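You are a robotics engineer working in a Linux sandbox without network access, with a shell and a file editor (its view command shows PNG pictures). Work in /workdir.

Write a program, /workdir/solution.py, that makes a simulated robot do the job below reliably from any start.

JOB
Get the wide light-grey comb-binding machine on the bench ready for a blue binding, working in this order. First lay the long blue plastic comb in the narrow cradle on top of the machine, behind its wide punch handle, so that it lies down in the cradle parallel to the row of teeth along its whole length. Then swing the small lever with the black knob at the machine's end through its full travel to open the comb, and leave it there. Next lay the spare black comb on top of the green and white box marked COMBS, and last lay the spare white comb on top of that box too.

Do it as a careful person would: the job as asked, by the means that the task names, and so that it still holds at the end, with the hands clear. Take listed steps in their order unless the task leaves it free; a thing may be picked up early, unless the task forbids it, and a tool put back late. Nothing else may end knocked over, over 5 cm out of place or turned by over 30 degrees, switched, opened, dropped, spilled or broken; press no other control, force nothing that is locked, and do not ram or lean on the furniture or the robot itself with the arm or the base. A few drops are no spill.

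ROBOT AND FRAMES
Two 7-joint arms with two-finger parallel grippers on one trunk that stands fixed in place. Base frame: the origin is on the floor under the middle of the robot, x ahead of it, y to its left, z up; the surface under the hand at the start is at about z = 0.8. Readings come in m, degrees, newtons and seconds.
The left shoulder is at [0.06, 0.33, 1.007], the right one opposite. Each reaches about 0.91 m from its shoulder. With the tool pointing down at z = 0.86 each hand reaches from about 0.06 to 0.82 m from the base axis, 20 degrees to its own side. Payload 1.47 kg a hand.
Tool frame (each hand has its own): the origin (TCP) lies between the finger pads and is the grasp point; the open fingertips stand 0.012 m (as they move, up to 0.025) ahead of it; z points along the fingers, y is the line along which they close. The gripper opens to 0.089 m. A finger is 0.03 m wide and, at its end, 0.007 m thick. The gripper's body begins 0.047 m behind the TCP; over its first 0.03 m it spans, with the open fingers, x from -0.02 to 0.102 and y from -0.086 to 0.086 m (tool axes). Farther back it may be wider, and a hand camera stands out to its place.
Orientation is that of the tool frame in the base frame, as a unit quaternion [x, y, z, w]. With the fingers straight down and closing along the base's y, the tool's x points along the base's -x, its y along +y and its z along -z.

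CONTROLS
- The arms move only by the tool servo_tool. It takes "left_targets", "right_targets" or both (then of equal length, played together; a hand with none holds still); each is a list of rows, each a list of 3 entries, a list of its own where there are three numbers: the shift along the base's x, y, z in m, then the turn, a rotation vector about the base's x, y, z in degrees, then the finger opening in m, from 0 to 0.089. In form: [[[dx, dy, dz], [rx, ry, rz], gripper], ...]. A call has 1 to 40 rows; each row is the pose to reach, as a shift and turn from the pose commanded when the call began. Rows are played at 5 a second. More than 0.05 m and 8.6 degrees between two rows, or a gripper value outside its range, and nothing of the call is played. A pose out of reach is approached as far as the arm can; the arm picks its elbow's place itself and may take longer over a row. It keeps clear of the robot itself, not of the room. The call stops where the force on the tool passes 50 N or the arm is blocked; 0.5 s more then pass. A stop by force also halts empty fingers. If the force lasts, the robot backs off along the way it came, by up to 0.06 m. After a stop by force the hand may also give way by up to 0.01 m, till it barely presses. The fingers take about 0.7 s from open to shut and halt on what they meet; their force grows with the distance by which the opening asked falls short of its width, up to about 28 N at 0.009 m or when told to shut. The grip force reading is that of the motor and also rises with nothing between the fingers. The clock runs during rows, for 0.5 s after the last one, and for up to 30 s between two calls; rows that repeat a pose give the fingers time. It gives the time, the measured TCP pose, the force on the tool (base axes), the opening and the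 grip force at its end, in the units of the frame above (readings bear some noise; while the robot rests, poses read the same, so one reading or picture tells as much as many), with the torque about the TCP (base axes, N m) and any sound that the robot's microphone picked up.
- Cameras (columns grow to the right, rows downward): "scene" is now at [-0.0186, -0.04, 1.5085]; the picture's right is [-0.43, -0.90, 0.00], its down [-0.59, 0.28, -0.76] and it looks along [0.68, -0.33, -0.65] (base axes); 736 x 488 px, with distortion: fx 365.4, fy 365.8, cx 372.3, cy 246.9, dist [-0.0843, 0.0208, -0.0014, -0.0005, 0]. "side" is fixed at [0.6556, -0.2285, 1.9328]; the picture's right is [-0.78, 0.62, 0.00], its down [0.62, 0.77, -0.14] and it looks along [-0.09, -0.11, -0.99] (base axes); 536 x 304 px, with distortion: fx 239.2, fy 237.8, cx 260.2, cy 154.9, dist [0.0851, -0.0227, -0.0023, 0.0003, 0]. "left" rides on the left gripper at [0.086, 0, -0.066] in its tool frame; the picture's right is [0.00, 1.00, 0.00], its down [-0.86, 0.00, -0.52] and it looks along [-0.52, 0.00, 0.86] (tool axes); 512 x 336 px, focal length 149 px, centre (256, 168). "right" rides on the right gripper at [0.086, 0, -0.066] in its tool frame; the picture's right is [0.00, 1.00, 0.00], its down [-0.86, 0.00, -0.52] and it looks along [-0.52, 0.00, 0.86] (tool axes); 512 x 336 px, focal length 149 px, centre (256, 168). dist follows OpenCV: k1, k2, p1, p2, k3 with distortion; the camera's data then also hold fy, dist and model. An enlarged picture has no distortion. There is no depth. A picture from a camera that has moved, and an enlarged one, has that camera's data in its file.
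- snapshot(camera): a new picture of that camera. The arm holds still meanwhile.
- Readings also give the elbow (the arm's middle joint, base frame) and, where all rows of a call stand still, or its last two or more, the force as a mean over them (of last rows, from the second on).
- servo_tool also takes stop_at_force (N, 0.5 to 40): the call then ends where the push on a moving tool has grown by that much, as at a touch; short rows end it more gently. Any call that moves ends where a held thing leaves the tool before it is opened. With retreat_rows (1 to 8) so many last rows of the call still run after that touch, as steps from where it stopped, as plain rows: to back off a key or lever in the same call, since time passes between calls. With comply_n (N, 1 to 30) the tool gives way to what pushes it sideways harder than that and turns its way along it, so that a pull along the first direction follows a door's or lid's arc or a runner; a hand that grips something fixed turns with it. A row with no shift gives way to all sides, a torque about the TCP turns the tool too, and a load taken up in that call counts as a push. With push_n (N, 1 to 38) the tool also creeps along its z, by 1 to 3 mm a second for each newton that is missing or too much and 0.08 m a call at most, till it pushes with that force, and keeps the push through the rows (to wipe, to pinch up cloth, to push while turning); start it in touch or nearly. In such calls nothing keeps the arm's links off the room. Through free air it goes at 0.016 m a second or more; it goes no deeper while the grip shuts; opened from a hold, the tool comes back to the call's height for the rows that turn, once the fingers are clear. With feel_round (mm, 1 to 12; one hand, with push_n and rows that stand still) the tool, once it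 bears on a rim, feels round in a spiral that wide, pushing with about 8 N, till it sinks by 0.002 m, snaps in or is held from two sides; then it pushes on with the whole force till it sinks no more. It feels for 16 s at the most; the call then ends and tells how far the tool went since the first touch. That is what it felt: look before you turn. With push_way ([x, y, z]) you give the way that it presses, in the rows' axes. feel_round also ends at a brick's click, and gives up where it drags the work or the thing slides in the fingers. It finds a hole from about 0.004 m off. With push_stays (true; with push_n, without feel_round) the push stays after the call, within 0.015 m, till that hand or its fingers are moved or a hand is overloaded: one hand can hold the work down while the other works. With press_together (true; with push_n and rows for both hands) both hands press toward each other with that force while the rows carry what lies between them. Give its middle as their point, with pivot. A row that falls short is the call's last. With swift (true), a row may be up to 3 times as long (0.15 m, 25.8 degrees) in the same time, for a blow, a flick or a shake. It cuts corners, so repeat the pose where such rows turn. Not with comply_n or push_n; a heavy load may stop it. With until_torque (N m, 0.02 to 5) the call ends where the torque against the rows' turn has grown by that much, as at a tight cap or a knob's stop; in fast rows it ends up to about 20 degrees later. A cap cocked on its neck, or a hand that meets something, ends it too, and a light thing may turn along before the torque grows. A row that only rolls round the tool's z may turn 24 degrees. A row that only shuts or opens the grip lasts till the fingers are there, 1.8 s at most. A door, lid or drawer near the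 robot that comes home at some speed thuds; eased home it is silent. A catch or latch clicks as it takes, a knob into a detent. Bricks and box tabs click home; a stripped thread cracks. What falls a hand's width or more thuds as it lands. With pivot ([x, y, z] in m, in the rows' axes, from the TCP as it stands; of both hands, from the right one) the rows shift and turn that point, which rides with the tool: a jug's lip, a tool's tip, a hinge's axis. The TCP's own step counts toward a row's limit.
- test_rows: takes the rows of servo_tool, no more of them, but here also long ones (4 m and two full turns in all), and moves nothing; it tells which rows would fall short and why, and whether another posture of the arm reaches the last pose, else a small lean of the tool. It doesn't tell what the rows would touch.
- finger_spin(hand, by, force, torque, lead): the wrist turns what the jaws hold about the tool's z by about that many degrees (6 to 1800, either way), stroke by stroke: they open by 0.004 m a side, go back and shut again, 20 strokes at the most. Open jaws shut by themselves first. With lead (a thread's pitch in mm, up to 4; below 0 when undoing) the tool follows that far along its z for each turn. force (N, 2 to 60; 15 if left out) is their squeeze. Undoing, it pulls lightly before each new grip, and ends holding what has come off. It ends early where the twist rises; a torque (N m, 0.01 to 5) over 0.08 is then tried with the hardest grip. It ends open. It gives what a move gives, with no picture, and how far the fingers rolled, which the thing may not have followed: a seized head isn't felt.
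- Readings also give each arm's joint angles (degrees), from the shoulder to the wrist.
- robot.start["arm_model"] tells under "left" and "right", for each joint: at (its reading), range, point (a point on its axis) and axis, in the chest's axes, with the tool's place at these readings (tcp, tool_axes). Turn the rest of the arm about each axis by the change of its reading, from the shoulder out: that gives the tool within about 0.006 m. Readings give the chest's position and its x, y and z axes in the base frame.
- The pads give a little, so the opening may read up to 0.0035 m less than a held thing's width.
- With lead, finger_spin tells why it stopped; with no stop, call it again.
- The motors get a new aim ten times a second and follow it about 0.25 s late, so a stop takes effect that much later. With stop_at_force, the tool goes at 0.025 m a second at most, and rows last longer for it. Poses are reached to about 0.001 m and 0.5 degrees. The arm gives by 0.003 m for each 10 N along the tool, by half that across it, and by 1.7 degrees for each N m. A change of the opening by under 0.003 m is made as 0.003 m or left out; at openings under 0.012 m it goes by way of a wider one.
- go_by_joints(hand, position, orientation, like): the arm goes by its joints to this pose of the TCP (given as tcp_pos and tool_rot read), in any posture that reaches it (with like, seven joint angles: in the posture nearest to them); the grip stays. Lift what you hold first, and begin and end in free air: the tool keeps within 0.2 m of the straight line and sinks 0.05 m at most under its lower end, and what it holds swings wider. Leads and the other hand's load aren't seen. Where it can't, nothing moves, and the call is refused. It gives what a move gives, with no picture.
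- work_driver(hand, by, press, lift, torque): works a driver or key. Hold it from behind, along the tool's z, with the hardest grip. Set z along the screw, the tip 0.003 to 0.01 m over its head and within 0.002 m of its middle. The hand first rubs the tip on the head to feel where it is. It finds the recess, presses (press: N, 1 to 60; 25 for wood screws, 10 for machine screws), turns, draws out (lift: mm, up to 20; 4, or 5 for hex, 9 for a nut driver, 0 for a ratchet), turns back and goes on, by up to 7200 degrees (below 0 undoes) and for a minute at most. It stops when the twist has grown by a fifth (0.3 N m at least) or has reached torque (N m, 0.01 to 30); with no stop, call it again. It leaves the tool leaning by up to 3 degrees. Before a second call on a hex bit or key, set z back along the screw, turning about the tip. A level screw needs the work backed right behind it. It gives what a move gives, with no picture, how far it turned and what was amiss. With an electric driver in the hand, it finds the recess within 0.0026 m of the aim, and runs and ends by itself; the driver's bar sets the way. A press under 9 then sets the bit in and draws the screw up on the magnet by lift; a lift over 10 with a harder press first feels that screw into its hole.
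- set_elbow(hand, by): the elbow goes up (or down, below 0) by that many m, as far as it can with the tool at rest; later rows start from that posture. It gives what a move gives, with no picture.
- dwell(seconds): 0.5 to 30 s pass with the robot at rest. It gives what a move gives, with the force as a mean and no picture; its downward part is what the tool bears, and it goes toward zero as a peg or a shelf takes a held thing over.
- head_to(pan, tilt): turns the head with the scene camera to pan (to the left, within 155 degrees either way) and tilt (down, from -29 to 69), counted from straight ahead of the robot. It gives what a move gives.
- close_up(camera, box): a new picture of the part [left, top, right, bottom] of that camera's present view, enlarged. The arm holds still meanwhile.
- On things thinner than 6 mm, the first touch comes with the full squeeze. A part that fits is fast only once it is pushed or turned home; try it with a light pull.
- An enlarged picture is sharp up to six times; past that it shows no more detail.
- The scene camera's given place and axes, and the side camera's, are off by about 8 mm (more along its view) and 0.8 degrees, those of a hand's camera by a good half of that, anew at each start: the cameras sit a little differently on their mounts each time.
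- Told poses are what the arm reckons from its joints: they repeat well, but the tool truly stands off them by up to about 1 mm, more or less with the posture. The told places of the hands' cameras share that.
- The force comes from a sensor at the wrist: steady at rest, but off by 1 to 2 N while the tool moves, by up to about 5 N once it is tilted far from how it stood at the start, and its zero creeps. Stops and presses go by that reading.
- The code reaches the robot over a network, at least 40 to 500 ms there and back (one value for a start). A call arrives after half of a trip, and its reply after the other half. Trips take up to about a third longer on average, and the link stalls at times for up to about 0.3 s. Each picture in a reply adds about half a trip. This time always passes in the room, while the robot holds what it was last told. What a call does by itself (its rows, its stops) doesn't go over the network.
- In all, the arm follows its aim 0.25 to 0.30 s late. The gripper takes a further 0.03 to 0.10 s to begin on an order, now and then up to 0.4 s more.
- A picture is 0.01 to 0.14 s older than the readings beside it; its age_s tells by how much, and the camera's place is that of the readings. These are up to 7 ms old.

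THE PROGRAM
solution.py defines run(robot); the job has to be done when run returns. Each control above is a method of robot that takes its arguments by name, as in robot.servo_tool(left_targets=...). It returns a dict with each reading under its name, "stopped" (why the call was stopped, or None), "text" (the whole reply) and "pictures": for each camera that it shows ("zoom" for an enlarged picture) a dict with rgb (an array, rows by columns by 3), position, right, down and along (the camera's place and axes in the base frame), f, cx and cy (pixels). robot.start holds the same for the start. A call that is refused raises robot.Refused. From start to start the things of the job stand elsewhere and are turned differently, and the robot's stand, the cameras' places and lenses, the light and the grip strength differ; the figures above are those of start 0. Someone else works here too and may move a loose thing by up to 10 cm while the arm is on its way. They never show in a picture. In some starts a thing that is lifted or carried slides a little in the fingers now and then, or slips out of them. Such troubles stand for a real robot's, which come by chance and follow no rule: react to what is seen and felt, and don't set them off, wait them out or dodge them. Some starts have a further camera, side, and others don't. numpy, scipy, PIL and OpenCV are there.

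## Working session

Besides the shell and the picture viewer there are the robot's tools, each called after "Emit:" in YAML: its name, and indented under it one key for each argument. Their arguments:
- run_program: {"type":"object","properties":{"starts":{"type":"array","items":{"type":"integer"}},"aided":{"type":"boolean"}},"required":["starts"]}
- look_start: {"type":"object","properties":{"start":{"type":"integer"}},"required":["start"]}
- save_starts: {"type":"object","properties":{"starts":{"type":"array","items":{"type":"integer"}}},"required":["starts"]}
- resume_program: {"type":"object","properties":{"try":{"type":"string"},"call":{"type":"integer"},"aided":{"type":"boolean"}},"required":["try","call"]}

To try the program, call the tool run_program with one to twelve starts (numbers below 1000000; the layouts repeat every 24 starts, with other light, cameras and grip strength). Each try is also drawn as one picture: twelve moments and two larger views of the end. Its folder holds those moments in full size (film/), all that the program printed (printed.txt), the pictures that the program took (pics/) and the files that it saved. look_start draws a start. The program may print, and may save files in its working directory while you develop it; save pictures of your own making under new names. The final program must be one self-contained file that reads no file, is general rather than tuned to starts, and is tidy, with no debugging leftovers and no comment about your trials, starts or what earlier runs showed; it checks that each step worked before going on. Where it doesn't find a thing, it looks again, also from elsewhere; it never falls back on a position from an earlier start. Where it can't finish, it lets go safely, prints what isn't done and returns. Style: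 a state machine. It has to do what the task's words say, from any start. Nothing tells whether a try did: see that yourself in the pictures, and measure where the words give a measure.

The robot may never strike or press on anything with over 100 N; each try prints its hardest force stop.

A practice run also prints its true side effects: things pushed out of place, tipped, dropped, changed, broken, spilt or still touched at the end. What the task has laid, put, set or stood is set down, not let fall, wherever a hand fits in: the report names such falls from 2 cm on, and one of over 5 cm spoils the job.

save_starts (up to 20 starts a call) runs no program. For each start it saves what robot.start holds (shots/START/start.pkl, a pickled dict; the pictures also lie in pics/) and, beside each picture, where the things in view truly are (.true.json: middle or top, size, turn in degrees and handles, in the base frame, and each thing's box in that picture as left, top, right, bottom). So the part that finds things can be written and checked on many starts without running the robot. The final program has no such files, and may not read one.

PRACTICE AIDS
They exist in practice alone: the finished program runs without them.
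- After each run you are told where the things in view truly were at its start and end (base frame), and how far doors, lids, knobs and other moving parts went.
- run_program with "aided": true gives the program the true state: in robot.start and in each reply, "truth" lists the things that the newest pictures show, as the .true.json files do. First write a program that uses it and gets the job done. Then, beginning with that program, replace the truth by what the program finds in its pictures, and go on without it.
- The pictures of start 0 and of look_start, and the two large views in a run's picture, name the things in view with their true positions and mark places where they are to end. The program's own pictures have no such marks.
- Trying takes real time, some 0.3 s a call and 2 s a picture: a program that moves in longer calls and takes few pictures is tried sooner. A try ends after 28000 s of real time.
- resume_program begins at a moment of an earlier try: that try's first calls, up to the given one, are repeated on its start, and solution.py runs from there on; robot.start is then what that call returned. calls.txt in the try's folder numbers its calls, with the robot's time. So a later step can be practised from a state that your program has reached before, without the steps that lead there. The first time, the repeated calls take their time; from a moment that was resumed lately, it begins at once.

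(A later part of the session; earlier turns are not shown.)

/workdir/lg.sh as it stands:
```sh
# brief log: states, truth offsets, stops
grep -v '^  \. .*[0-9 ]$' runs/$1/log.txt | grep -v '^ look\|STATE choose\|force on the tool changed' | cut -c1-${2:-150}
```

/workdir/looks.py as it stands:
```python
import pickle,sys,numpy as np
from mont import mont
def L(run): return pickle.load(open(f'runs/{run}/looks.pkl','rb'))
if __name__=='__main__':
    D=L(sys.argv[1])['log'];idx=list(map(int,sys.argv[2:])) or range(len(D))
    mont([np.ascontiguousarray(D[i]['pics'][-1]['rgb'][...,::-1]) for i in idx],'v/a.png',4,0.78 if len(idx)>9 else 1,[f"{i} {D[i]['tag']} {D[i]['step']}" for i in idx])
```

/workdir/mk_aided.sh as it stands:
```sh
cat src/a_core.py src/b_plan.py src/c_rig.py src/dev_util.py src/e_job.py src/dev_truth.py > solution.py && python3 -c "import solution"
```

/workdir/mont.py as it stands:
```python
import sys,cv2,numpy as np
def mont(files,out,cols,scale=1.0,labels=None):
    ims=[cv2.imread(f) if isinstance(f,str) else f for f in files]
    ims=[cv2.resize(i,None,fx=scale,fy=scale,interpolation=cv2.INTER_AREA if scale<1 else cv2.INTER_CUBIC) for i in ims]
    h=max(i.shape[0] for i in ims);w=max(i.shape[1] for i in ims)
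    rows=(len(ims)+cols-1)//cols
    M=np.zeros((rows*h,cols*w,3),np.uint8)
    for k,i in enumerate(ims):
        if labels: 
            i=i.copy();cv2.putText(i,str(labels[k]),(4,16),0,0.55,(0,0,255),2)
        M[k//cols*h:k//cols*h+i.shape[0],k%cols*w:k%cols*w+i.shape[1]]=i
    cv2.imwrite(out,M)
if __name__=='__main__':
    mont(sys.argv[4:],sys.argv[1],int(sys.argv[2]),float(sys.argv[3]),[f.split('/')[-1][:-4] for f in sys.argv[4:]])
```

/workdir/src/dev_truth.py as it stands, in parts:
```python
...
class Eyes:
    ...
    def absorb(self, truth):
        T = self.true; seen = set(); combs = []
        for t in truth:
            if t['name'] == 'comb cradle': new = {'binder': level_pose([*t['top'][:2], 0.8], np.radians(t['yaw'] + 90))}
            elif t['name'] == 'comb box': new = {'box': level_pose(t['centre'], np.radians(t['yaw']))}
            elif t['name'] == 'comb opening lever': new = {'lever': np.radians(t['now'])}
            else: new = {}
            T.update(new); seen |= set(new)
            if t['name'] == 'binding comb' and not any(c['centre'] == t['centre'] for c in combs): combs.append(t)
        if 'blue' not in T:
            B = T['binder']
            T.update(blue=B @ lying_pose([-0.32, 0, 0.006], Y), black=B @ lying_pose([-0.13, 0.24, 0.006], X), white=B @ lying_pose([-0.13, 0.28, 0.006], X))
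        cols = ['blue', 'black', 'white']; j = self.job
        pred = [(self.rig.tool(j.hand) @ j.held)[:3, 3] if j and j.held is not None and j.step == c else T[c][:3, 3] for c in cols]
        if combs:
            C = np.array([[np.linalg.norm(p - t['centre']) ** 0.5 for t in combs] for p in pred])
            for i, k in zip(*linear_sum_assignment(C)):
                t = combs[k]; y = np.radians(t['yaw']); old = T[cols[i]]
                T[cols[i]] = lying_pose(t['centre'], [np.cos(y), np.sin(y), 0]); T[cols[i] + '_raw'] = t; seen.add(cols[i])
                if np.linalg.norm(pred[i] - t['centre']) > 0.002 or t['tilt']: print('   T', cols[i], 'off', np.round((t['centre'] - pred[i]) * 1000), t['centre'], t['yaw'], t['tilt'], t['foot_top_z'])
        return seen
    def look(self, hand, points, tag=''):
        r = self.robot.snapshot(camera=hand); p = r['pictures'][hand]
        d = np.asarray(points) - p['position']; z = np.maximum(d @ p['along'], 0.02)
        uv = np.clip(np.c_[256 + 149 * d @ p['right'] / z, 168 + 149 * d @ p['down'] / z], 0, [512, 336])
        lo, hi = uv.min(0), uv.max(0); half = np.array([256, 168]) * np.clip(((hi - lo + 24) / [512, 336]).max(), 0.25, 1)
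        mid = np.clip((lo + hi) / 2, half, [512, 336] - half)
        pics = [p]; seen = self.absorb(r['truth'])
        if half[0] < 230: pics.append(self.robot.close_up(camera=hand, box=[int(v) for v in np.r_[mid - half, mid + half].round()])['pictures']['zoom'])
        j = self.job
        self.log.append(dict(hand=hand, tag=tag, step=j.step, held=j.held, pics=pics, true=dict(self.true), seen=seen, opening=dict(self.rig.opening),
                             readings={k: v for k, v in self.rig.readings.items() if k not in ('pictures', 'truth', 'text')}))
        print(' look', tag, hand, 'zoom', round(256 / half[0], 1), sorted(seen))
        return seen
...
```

View /workdir/v/a.png

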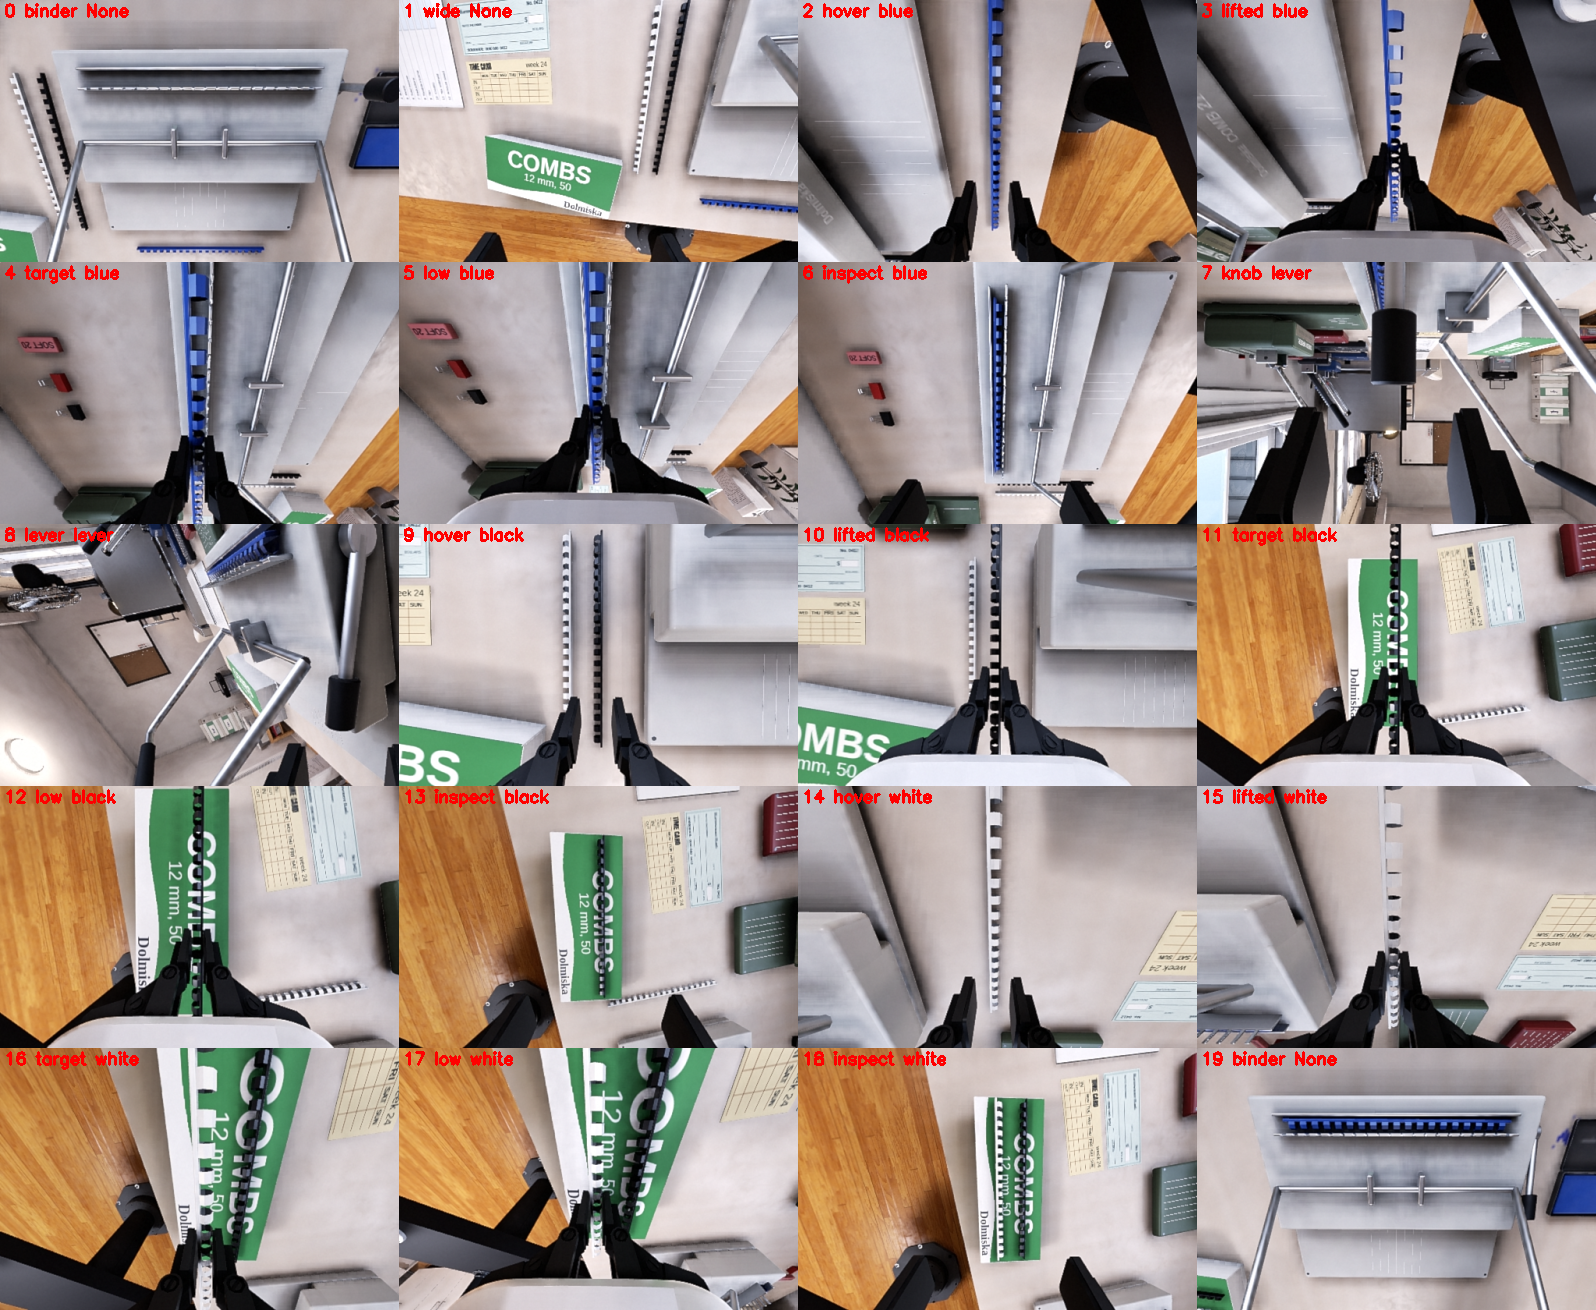

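```bash
cd /workdir && python3 - <<'E'
p=open('src/dev_truth.py').read()
p=p.replace("        j = self.job\n        self.log","        j = self.job\n        fing = self.robot.close_up(camera=hand, box=[146, 160, 366, 304])['pictures']['zoom'] if tag in ('binder', 'wide', 'hover') else None\n        self.log").replace("pics=pics,","pics=pics, fing=fing,")
open('src/dev_truth.py','w').write(p)
E
sh mk_aided.sh; df -h /workdir | tail -1; du -sh runs/011_start9
```

```text
/dev/vda        252G  1.8G   80G   3% /
43M	runs/011_start9
```

Emit:
run_program:
  starts: [1,2,4,5,7,12,13,14,17,18]
  aided: true

```text
start 1: the program ran to its end; ended at 285 s after 216 calls; force stops 0; side effects: none; picture: runs/012_start1/film.png
truly, at the start (base frame, m): binding comb middle [0.28, -0.05, 0.806], turned 90.0 degrees; comb cradle top [0.6, -0.05, 0.875], turned -90.0 degrees; comb opening lever middle [0.59, -0.238, 0.928], turned to 0.0 degrees (shut 0.0, open 70.0); binding comb middle [0.47, 0.19, 0.806], turned 0.0 degrees; comb box middle [0.32, 0.451, 0.83], turned -49.0 degrees; binding comb middle [0.47, 0.23, 0.806], turned 0.0 degrees; comb binder lever middle [0.441, -0.05, 1.011], turned to -0.0 degrees (shut 0.0, open 55.0); comb binder middle [0.485, -0.05, 0.846], turned -90.0 degrees; ink pad middle [0.536, -0.37, 0.808], turned -90.0 degrees
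truly, at the end (base frame, m): binding comb middle [0.601, -0.05, 0.881], turned 90.0 degrees; comb cradle top [0.6, -0.05, 0.875], turned -90.0 degrees; comb opening lever middle [0.517, -0.238, 0.877], turned to 70.0 degrees (shut 0.0, open 70.0); binding comb middle [0.337, 0.465, 0.866], turned -49.0 degrees; comb box middle [0.32, 0.451, 0.83], turned -49.0 degrees; binding comb middle [0.304, 0.438, 0.866], turned -49.0 degrees
truly, parts that move: comb opening lever turns from 0 (shut) to 70 (open) degrees: 0 at the start, 0 to 70 on the way, 70 at the end; comb binder lever turns from 0 (shut) to 55 (open) degrees: -0 at the start, -0 to -0 on the way, -0 at the end; check writer lever turns from 0 (shut) to 55 (open) degrees: -0 at the start, -0 to -0 on the way, -0 at the end; time stamp print bar slides from 0 (shut) to 2 (open) mm: -0 at the start, -0 to -0 on the way, -0 at the end; bench window right crank turns from 0 (shut) to 1440 (open) degrees: 0 at the start, 0 to 0 on the way, 0 at the end; sharpener crank turns from 0 (shut) to 360 (open) degrees: 0 at the start, 0 to 0 on the way, 0 at the end; seal embosser lever turns from 0 (shut) to 55 (open) degrees: -0 at the start, -0 to -0 on the way, -0 at the end; heavy stapler lever turns from 0 (shut) to 55 (open) degrees: -0 at the start, -0 to -0 on the way, -0 at the end
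['black', 'blue', 'lever', 'white'] {('blue', 'approach'): 2, ('blue', 'take'): 2, ('blue', 'inspect'): 2}

start 2: the program ran to its end; ended at 251 s after 189 calls; force stops 0; side effects: none; picture: runs/012_start2/film.png
truly, at the start (base frame, m): binding comb middle [0.28, 0.05, 0.806], turned 90.0 degrees; comb cradle top [0.6, 0.05, 0.875], turned -90.0 degrees; comb opening lever middle [0.59, -0.138, 0.928], turned to 0.0 degrees (shut 0.0, open 70.0); binding comb middle [0.47, 0.29, 0.806], turned 0.0 degrees; comb box middle [0.276, 0.505, 0.83], turned 77.0 degrees; binding comb middle [0.47, 0.33, 0.806], turned 0.0 degrees; comb binder lever middle [0.441, 0.05, 1.011], turned to -0.0 degrees (shut 0.0, open 55.0); comb binder middle [0.485, 0.05, 0.846], turned -90.0 degrees; ink pad middle [0.536, -0.27, 0.808], turned -90.0 degrees
truly, at the end (base frame, m): binding comb middle [0.6, 0.05, 0.881], turned 90.0 degrees; comb cradle top [0.6, 0.05, 0.875], turned -90.0 degrees; comb opening lever middle [0.517, -0.138, 0.877], turned to 70.0 degrees (shut 0.0, open 70.0); binding comb middle [0.256, 0.511, 0.866], turned 77.0 degrees; comb box middle [0.276, 0.505, 0.83], turned 77.0 degrees; binding comb middle [0.297, 0.501, 0.866], turned 77.0 degrees
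truly, parts that move: comb opening lever turns from 0 (shut) to 70 (open) degrees: 0 at the start, 0 to 70 on the way, 70 at the end; comb binder lever turns from 0 (shut) to 55 (open) degrees: -0 at the start, -0 to -0 on the way, -0 at the end; time stamp print bar slides from 0 (shut) to 2 (open) mm: -0 at the start, -0 to -0 on the way, -0 at the end; sharpener crank turns from 0 (shut) to 360 (open) degrees: 0 at the start, 0 to 0 on the way, 0 at the end; check writer lever turns from 0 (shut) to 55 (open) degrees: -0 at the start, -0 to -0 on the way, -0 at the end; seal embosser lever turns from 0 (shut) to 55 (open) degrees: -0 at the start, -0 to -0 on the way, -0 at the end; bench window right crank turns from 0 (shut) to 1440 (open) degrees: 0 at the start, 0 to 0 on the way, 0 at the end
['black', 'blue', 'lever', 'white'] {}

start 4: the program ran to its end; ended at 264 s after 188 calls; force stops 0; side effects: none; picture: runs/012_start4/film.png
truly, at the start (base frame, m): binding comb middle [0.23, 0.05, 0.806], turned 90.0 degrees; comb cradle top [0.55, 0.05, 0.875], turned -90.0 degrees; comb opening lever middle [0.54, -0.138, 0.928], turned to 0.0 degrees (shut 0.0, open 70.0); binding comb middle [0.42, 0.29, 0.806], turned 0.0 degrees; comb box middle [0.289, 0.535, 0.83], turned 117.0 degrees; binding comb middle [0.42, 0.33, 0.806], turned 0.0 degrees; comb binder lever middle [0.391, 0.05, 1.011], turned to -0.0 degrees (shut 0.0, open 55.0); comb binder middle [0.435, 0.05, 0.846], turned -90.0 degrees; ink pad middle [0.486, -0.27, 0.808], turned -90.0 degrees; time stamp print bar middle [0.736, -0.32, 0.952], slid to -0.0 (shut 0.0, open 0.002); time stamp machine middle [0.701, -0.32, 0.875], turned -90.0 degrees
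truly, at the end (base frame, m): binding comb middle [0.551, 0.05, 0.881], turned 90.0 degrees; comb cradle top [0.55, 0.05, 0.875], turned -90.0 degrees; comb opening lever middle [0.467, -0.138, 0.877], turned to 70.0 degrees (shut 0.0, open 70.0); binding comb middle [0.27, 0.526, 0.866], turned 117.0 degrees; comb box middle [0.289, 0.535, 0.83], turned 117.0 degrees; binding comb middle [0.308, 0.544, 0.866], turned 116.0 degrees
truly, parts that move: comb opening lever turns from 0 (shut) to 70 (open) degrees: 0 at the start, 0 to 70 on the way, 70 at the end; comb binder lever turns from 0 (shut) to 55 (open) degrees: -0 at the start, -0 to -0 on the way, -0 at the end; time stamp print bar slides from 0 (shut) to 2 (open) mm: -0 at the start, -0 to -0 on the way, -0 at the end; sharpener crank turns from 0 (shut) to 360 (open) degrees: 0 at the start, 0 to 0 on the way, 0 at the end; check writer lever turns from 0 (shut) to 55 (open) degrees: -0 at the start, -0 to -0 on the way, -0 at the end; seal embosser lever turns from 0 (shut) to 55 (open) degrees: -0 at the start, -0 to -0 on the way, -0 at the end; bench window right crank turns from 0 (shut) to 1440 (open) degrees: 0 at the start, 0 to 0 on the way, 0 at the end
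['black', 'blue', 'lever', 'white'] {}

start 5: the program ran to its end; ended at 286 s after 208 calls; force stops 0; side effects: none; picture: runs/012_start5/film.png
truly, at the start (base frame, m): binding comb middle [0.23, -0.05, 0.806], turned 90.0 degrees; comb cradle top [0.55, -0.05, 0.875], turned -90.0 degrees; comb opening lever middle [0.54, -0.238, 0.928], turned to 0.0 degrees (shut 0.0, open 70.0); binding comb middle [0.42, 0.19, 0.806], turned 0.0 degrees; comb box middle [0.26, 0.438, 0.83], turned -59.0 degrees; binding comb middle [0.42, 0.23, 0.806], turned 0.0 degrees; comb binder lever middle [0.391, -0.05, 1.011], turned to -0.0 degrees (shut 0.0, open 55.0); comb binder middle [0.435, -0.05, 0.846], turned -90.0 degrees
truly, at the end (base frame, m): binding comb middle [0.551, -0.05, 0.881], turned 90.0 degrees; comb cradle top [0.55, -0.05, 0.875], turned -90.0 degrees; comb opening lever middle [0.467, -0.238, 0.877], turned to 70.0 degrees (shut 0.0, open 70.0); binding comb middle [0.278, 0.449, 0.866], turned -59.0 degrees; comb box middle [0.26, 0.438, 0.83], turned -59.0 degrees; binding comb middle [0.242, 0.428, 0.866], turned -59.0 degrees
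truly, parts that move: comb opening lever turns from 0 (shut) to 70 (open) degrees: 0 at the start, 0 to 70 on the way, 70 at the end; comb binder lever turns from 0 (shut) to 55 (open) degrees: -0 at the start, -0 to -0 on the way, -0 at the end; check writer lever turns from 0 (shut) to 55 (open) degrees: -0 at the start, -0 to -0 on the way, -0 at the end; time stamp print bar slides from 0 (shut) to 2 (open) mm: -0 at the start, -0 to -0 on the way, -0 at the end; bench window right crank turns from 0 (shut) to 1440 (open) degrees: 0 at the start, 0 to 0 on the way, 0 at the end; bench window right lock lever turns from 0 (shut) to 140 (open) degrees: -0 at the start, -0 to -0 on the way, -0 at the end; bench window left lock lever turns from 0 (shut) to 140 (open) degrees: -0 at the start, -0 to -0 on the way, -0 at the end; seal embosser lever turns from 0 (shut) to 55 (open) degrees: -0 at the start, -0 to -0 on the way, -0 at the end
['black', 'blue', 'lever', 'white'] {('black', 'approach'): 2, ('black', 'take'): 2, ('black', 'inspect'): 2}

start 7: the program ran to its end; ended at 252 s after 180 calls; force stops 0; side effects: none; picture: runs/012_start7/film.png
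truly, at the start (base frame, m): binding comb middle [0.33, 0.4, 0.806], turned 90.0 degrees; comb cradle top [0.65, 0.4, 0.875], turned -90.0 degrees; comb opening lever middle [0.64, 0.212, 0.928], turned to 0.0 degrees (shut 0.0, open 70.0); binding comb middle [0.52, 0.64, 0.806], turned 0.0 degrees; comb box middle [0.465, 0.793, 0.83], turned 3.0 degrees; binding comb middle [0.52, 0.68, 0.806], turned 0.0 degrees; comb binder lever middle [0.491, 0.4, 1.011], turned to -0.0 degrees (shut 0.0, open 55.0); rubber stamp middle [0.576, -0.05, 0.839], turned -90.0 degrees; ink pad middle [0.586, 0.08, 0.808], turned -90.0 degrees
truly, at the end (base frame, m): binding comb middle [0.651, 0.4, 0.881], turned 90.0 degrees; comb cradle top [0.65, 0.4, 0.875], turned -90.0 degrees; comb opening lever middle [0.567, 0.212, 0.877], turned to 70.0 degrees (shut 0.0, open 70.0); binding comb middle [0.464, 0.813, 0.866], turned 3.0 degrees; comb box middle [0.465, 0.793, 0.83], turned 3.0 degrees; binding comb middle [0.465, 0.772, 0.866], turned 3.0 degrees
truly, parts that move: comb opening lever turns from 0 (shut) to 70 (open) degrees: 0 at the start, 0 to 70 on the way, 70 at the end; comb binder lever turns from 0 (shut) to 55 (open) degrees: -0 at the start, -0 to -0 on the way, -0 at the end; sharpener crank turns from 0 (shut) to 360 (open) degrees: 0 at the start, 0 to 0 on the way, 0 at the end; check writer lever turns from 0 (shut) to 55 (open) degrees: -0 at the start, -0 to -0 on the way, -0 at the end; time stamp print bar slides from 0 (shut) to 2 (open) mm: -0 at the start, -0 to -0 on the way, -0 at the end; bench window right crank turns from 0 (shut) to 1440 (open) degrees: 0 at the start, 0 to 0 on the way, 0 at the end
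['black', 'blue', 'lever', 'white'] {}

start 12: the program ran to its end; ended at 300 s after 194 calls; force stops 0; side effects: none; picture: runs/012_start12/film.png
truly, at the start (base frame, m): binding comb middle [0.33, -0.1, 0.806], turned 90.0 degrees; comb cradle top [0.65, -0.1, 0.875], turned -90.0 degrees; comb opening lever middle [0.64, -0.288, 0.928], turned to 0.0 degrees (shut 0.0, open 70.0); binding comb middle [0.52, 0.14, 0.806], turned 0.0 degrees; comb box middle [0.392, 0.39, 0.83], turned 75.0 degrees; binding comb middle [0.52, 0.18, 0.806], turned 0.0 degrees; comb binder lever middle [0.491, -0.1, 1.011], turned to -0.0 degrees (shut 0.0, open 55.0); comb binder middle [0.535, -0.1, 0.846], turned -90.0 degrees
truly, at the end (base frame, m): binding comb middle [0.65, -0.1, 0.881], turned 90.0 degrees; comb cradle top [0.65, -0.1, 0.875], turned -90.0 degrees; comb opening lever middle [0.567, -0.288, 0.877], turned to 70.0 degrees (shut 0.0, open 70.0); binding comb middle [0.372, 0.395, 0.866], turned 75.0 degrees; comb box middle [0.392, 0.39, 0.83], turned 75.0 degrees; binding comb middle [0.412, 0.385, 0.866], turned 75.0 degrees
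truly, parts that move: comb opening lever turns from 0 (shut) to 70 (open) degrees: 0 at the start, 0 to 70 on the way, 70 at the end; comb binder lever turns from 0 (shut) to 55 (open) degrees: -0 at the start, -0 to -0 on the way, -0 at the end; time stamp print bar slides from 0 (shut) to 2 (open) mm: -0 at the start, -0 to -0 on the way, -0 at the end; sharpener crank turns from 0 (shut) to 360 (open) degrees: 0 at the start, 0 to 0 on the way, 0 at the end; check writer lever turns from 0 (shut) to 55 (open) degrees: -0 at the start, -0 to -0 on the way, -0 at the end; bench window right crank turns from 0 (shut) to 1440 (open) degrees: 0 at the start, 0 to 0 on the way, 0 at the end; seal embosser lever turns from 0 (shut) to 55 (open) degrees: -0 at the start, -0 to -0 on the way, -0 at the end
['black', 'blue', 'lever', 'white'] {}

start 13: the program ran to its end; ended at 176 s after 127 calls; force stops 0; side effects: comb black is still touched; picture: runs/012_start13/film.png
truly, at the start (base frame, m): binding comb middle [0.375, -0.375, 0.806], turned 45.0 degrees; comb cradle top [0.601, -0.601, 0.875], turned -135.0 degrees; comb opening lever middle [0.461, -0.727, 0.928], turned to 0.0 degrees (shut 0.0, open 70.0); binding comb middle [0.679, -0.339, 0.806], turned -45.0 degrees; comb box middle [0.756, -0.068, 0.83], turned -114.0 degrees; binding comb middle [0.707, -0.311, 0.806], turned -45.0 degrees; comb binder lever middle [0.489, -0.488, 1.011], turned to -0.0 degrees (shut 0.0, open 55.0)
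truly, at the end (base frame, m): binding comb middle [0.601, -0.601, 0.881], turned 45.0 degrees; comb cradle top [0.601, -0.601, 0.875], turned -135.0 degrees; comb opening lever middle [0.41, -0.675, 0.877], turned to 70.0 degrees (shut 0.0, open 70.0); binding comb middle [0.678, -0.338, 1.174], turned -45.0 degrees; comb box middle [0.756, -0.068, 0.83], turned -114.0 degrees; binding comb middle [0.707, -0.311, 0.806], turned -45.0 degrees; comb binder lever middle [0.489, -0.488, 1.011], turned to -0.0 degrees (shut 0.0, open 55.0)
truly, parts that move: comb opening lever turns from 0 (shut) to 70 (open) degrees: 0 at the start, 0 to 70 on the way, 70 at the end; comb binder lever turns from 0 (shut) to 55 (open) degrees: -0 at the start, -0 to -0 on the way, -0 at the end; check writer lever turns from 0 (shut) to 55 (open) degrees: -0 at the start, -0 to -0 on the way, -0 at the end; time stamp print bar slides from 0 (shut) to 2 (open) mm: -0 at the start, -0 to -0 on the way, -0 at the end; sharpener crank turns from 0 (shut) to 360 (open) degrees: 0 at the start, 0 to 0 on the way, 0 at the end
['blue', 'lever'] {('black', 'carry'): 13, ('black', 'recover'): 12}

start 14: the program ran to its end; ended at 263 s after 179 calls; force stops 0; side effects: none; picture: runs/012_start14/film.png
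truly, at the start (base frame, m): binding comb middle [0.33, 0.4, 0.806], turned 90.0 degrees; comb cradle top [0.65, 0.4, 0.875], turned -90.0 degrees; comb opening lever middle [0.64, 0.212, 0.928], turned to 0.0 degrees (shut 0.0, open 70.0); binding comb middle [0.52, 0.64, 0.806], turned 0.0 degrees; comb box middle [0.379, 0.938, 0.83], turned 62.0 degrees; binding comb middle [0.52, 0.68, 0.806], turned 0.0 degrees; comb binder lever middle [0.491, 0.4, 1.011], turned to -0.0 degrees (shut 0.0, open 55.0)
truly, at the end (base frame, m): binding comb middle [0.65, 0.4, 0.881], turned 90.0 degrees; comb cradle top [0.65, 0.4, 0.875], turned -90.0 degrees; comb opening lever middle [0.567, 0.212, 0.877], turned to 70.0 degrees (shut 0.0, open 70.0); binding comb middle [0.361, 0.948, 0.866], turned 62.0 degrees; comb box middle [0.379, 0.938, 0.83], turned 62.0 degrees; binding comb middle [0.398, 0.928, 0.866], turned 62.0 degrees
truly, parts that move: comb opening lever turns from 0 (shut) to 70 (open) degrees: 0 at the start, 0 to 70 on the way, 70 at the end; comb binder lever turns from 0 (shut) to 55 (open) degrees: -0 at the start, -0 to -0 on the way, -0 at the end; sharpener crank turns from 0 (shut) to 360 (open) degrees: 0 at the start, 0 to 0 on the way, 0 at the end; check writer lever turns from 0 (shut) to 55 (open) degrees: -0 at the start, -0 to -0 on the way, -0 at the end; time stamp print bar slides from 0 (shut) to 2 (open) mm: -0 at the start, -0 to -0 on the way, -0 at the end; bench window right crank turns from 0 (shut) to 1440 (open) degrees: 0 at the start, 0 to 0 on the way, 0 at the end
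['black', 'blue', 'lever', 'white'] {}

start 17: the program ran to its end; ended at 303 s after 202 calls; force stops 0; side effects: none; picture: runs/012_start17/film.png
truly, at the start (base frame, m): binding comb middle [0.28, 0.05, 0.806], turned 90.0 degrees; comb cradle top [0.6, 0.05, 0.875], turned -90.0 degrees; comb opening lever middle [0.59, -0.138, 0.928], turned to 0.0 degrees (shut 0.0, open 70.0); binding comb middle [0.47, 0.29, 0.806], turned 0.0 degrees; comb box middle [0.442, 0.414, 0.83], turned 2.0 degrees; binding comb middle [0.47, 0.33, 0.806], turned 0.0 degrees; comb binder lever middle [0.441, 0.05, 1.011], turned to -0.0 degrees (shut 0.0, open 55.0); comb binder middle [0.485, 0.05, 0.846], turned -90.0 degrees; ink pad middle [0.536, -0.27, 0.808], turned -90.0 degrees
truly, at the end (base frame, m): binding comb middle [0.601, 0.05, 0.881], turned 90.0 degrees; comb cradle top [0.6, 0.05, 0.875], turned -90.0 degrees; comb opening lever middle [0.517, -0.138, 0.877], turned to 70.0 degrees (shut 0.0, open 70.0); binding comb middle [0.441, 0.435, 0.866], turned 2.0 degrees; comb box middle [0.442, 0.414, 0.83], turned 2.0 degrees; binding comb middle [0.443, 0.393, 0.866], turned 2.0 degrees
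truly, parts that move: comb opening lever turns from 0 (shut) to 70 (open) degrees: 0 at the start, 0 to 70 on the way, 70 at the end; comb binder lever turns from 0 (shut) to 55 (open) degrees: -0 at the start, -0 to -0 on the way, -0 at the end; time stamp print bar slides from 0 (shut) to 2 (open) mm: -0 at the start, -0 to -0 on the way, -0 at the end; sharpener crank turns from 0 (shut) to 360 (open) degrees: 0 at the start, 0 to 0 on the way, 0 at the end; check writer lever turns from 0 (shut) to 55 (open) degrees: -0 at the start, -0 to -0 on the way, -0 at the end; seal embosser lever turns from 0 (shut) to 55 (open) degrees: -0 at the start, -0 to -0 on the way, -0 at the end; bench window right crank turns from 0 (shut) to 1440 (open) degrees: 0 at the start, 0 to 0 on the way, 0 at the end
['black', 'blue', 'lever', 'white'] {('white', 'approach'): 2, ('white', 'inspect'): 2}

start 18: the program ran to its end; ended at 233 s after 149 calls; force stops 0; side effects: comb black is still touched; picture: runs/012_start18/film.png
truly, at the start (base frame, m): binding comb middle [0.25, -0.58, 0.806], turned 0.0 degrees; comb cradle top [0.25, -0.9, 0.875], turned 180.0 degrees; comb opening lever middle [0.062, -0.89, 0.928], turned to 0.0 degrees (shut 0.0, open 70.0); binding comb middle [0.49, -0.77, 0.806], turned -90.0 degrees; comb box middle [0.713, -0.629, 0.83], turned -153.0 degrees; binding comb middle [0.53, -0.77, 0.806], turned -90.0 degrees; comb binder lever middle [0.25, -0.741, 1.011], turned to -0.0 degrees (shut 0.0, open 55.0)
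truly, at the end (base frame, m): binding comb middle [0.249, -0.9, 0.881], turned 0.0 degrees; comb cradle top [0.25, -0.9, 0.875], turned 180.0 degrees; comb opening lever middle [0.062, -0.817, 0.877], turned to 70.0 degrees (shut 0.0, open 70.0); binding comb middle [0.489, -0.77, 1.175], turned -90.0 degrees; comb box middle [0.713, -0.629, 0.83], turned -153.0 degrees; binding comb middle [0.53, -0.77, 0.806], turned -90.0 degrees; comb binder lever middle [0.25, -0.741, 1.011], turned to -0.0 degrees (shut 0.0, open 55.0); comb binder middle [0.25, -0.785, 0.846], turned 180.0 degrees
truly, parts that move: comb opening lever turns from 0 (shut) to 70 (open) degrees: 0 at the start, 0 to 70 on the way, 70 at the end; comb binder lever turns from 0 (shut) to 55 (open) degrees: -0 at the start, -0 to -0 on the way, -0 at the end; check writer lever turns from 0 (shut) to 55 (open) degrees: -0 at the start, -0 to -0 on the way, -0 at the end; time stamp print bar slides from 0 (shut) to 2 (open) mm: -0 at the start, -0 to -0 on the way, -0 at the end; bench window right crank turns from 0 (shut) to 1440 (open) degrees: 0 at the start, 0 to 0 on the way, 0 at the end; sharpener crank turns from 0 (shut) to 360 (open) degrees: 0 at the start, 0 to 0 on the way, 0 at the end
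['blue', 'lever'] {('blue', 'approach'): 2, ('blue', 'take'): 2, ('blue', 'inspect'): 2, ('black', 'carry'): 13, ('black', 'recover'): 12}
```

```bash
cd /workdir; for s in 13 18; do echo == $s; grep -A14 -m1 'STATE carry black' runs/012_start$s/log.txt | cut -c1-330; done;  for s in 1 2 4 5 7 12 13 14 17 18; do echo == $s; sh lg.sh 012_start$s 120| grep ' T \|^take\|left the' | grep -v ' -[123][0-9]\.\] '; done
```

```text
== 13
STATE carry black 149.1
  . 156.8 go_by r [0.6403, -0.2995, 1.2025] F [0.9, -1.4, 0.0] w 0.0121 4.5 
REFUSED go_by_joints it found no way there; nothing moved
carry: it found no way there; nothing moved
STATE recover black 156.8
STATE carry black 158.1
REFUSED go_by_joints it found no way there; nothing moved
carry: it found no way there; nothing moved
STATE recover black 158.1
STATE carry black 159.7
REFUSED go_by_joints it found no way there; nothing moved
carry: it found no way there; nothing moved
STATE recover black 159.7
STATE carry black 161.4
REFUSED go_by_joints it found no way there; nothing moved
== 18
STATE carry black 202.9
  . 210.8 go_by r [0.4898, -0.7151, 1.2001] F [-0.6, -0.4, -0.3] w 0.0121 2.7 
REFUSED go_by_joints it found no way there; nothing moved
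carry: it found no way there; nothing moved
STATE recover black 210.8
STATE carry black 212.4
REFUSED go_by_joints it found no way there; nothing moved
carry: it found no way there; nothing moved
STATE recover black 212.4
STATE carry black 214.3
REFUSED go_by_joints it found no way there; nothing moved
carry: it found no way there; nothing moved
STATE recover black 214.3
STATE carry black 216.3
REFUSED go_by_joints it found no way there; nothing moved
== 1
take: the fingers did not come down beside the comb
   T blue off [-20. -65.   0.] [0.26, -0.115, 0.806] 90.0 0 [0.8, 0.812]
   T blue off [-0.  1.  2.] [0.6, -0.049, 0.97] 90.0 0 [0.964, 0.976]
   T white off [-0.  1.  1.] [0.304, 0.438, 0.937] -49.0 1 [0.93, 0.944]
   T white off [-0.  1. -0.] [0.304, 0.438, 0.886] -49.0 1 [0.879, 0.893]
== 2
   T blue off [ 1. -1. -0.] [0.281, 0.05, 0.876] 90.0 1 [0.869, 0.884]
   T black off [-0. -0.  0.] [0.47, 0.29, 0.876] 0.0 1 [0.868, 0.883]
   T white off [-0. -0.  0.] [0.47, 0.33, 0.878] 0.0 1 [0.872, 0.884]
== 4
   T blue off [ 1. -1.  0.] [0.23, 0.049, 0.876] 90.0 1 [0.87, 0.882]
   T blue off [1. 0. 1.] [0.55, 0.05, 0.969] 90.0 1 [0.963, 0.975]
   T blue off [0. 1. 0.] [0.55, 0.051, 0.918] 90.0 1 [0.912, 0.924]
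   T white off [-0.  0.  1.] [0.42, 0.33, 0.877] 0.0 1 [0.87, 0.883]
   T white off [1. 0. 0.] [0.309, 0.545, 0.936] 117.0 1 [0.93, 0.943]
   T white off [ 0. -0. -0.] [0.308, 0.544, 0.886] 116.0 1 [0.88, 0.893]
== 5
   T blue off [-1. -1. -1.] [0.228, -0.051, 0.876] 90.0 1 [0.869, 0.884]
   T blue off [-1. -1. -1.] [0.549, -0.051, 0.967] 90.0 1 [0.96, 0.974]
   T blue off [ 0.  0. -0.] [0.55, -0.05, 0.918] 90.0 1 [0.911, 0.925]
  . 156.3 servo l [0.3798, 0.1897, 0.898] F [0.0, 0.2, 0.1] w 0.0  stopped in row 4 (left hand): the held thing left the
take: the black comb is not in the fingers
   T white off [ 0. -1. -2.] [0.243, 0.427, 0.934] -59.0 0 [0.928, 0.94]
== 7
== 12
   T black off [-0.  0. -0.] [0.372, 0.396, 0.936] 75.0 1 [0.93, 0.943]
   T black off [0. 0. 1.] [0.372, 0.396, 0.887] 75.0 1 [0.88, 0.893]
== 13
== 14
   T black off [-0.  1.  1.] [0.36, 0.948, 0.937] 62.0 1 [0.93, 0.943]
   T black off [ 0. -0. -0.] [0.361, 0.948, 0.886] 62.0 1 [0.879, 0.893]
== 17
   T white off [  0. -20.   0.] [0.47, 0.31, 0.806] 0.0 0 [0.8, 0.812]
   T white off [-1.  0. -3.] [0.47, 0.311, 0.874] 0.0 0 [0.868, 0.881]
   T white off [-1.  0. -2.] [0.442, 0.393, 0.934] 2.0 0 [0.928, 0.94]
== 18
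take: the blue comb is not in the fingers
   T blue off [18. 56.  0.] [0.268, -0.524, 0.806] 2.0 0 [0.8, 0.812]
   T blue off [-0. -1. -0.] [0.268, -0.525, 0.876] 2.0 1 [0.869, 0.883]
```

```bash
cd /workdir
python3 - <<'E'
from looks import *
ims=[];lab=[]
for s in (1,2,4,5,7,12,13,14,17,18):
    D=L(f'012_start{s}')['log']
    for d in D[:2]:
        ims.append(np.ascontiguousarray(d['fing']['rgb'][...,::-1]));lab.append(f"{s} {d['tag']} {d['hand']}")
mont(ims,'v/a.png',4,0.75,lab)
E
```

```text
(no output)
```

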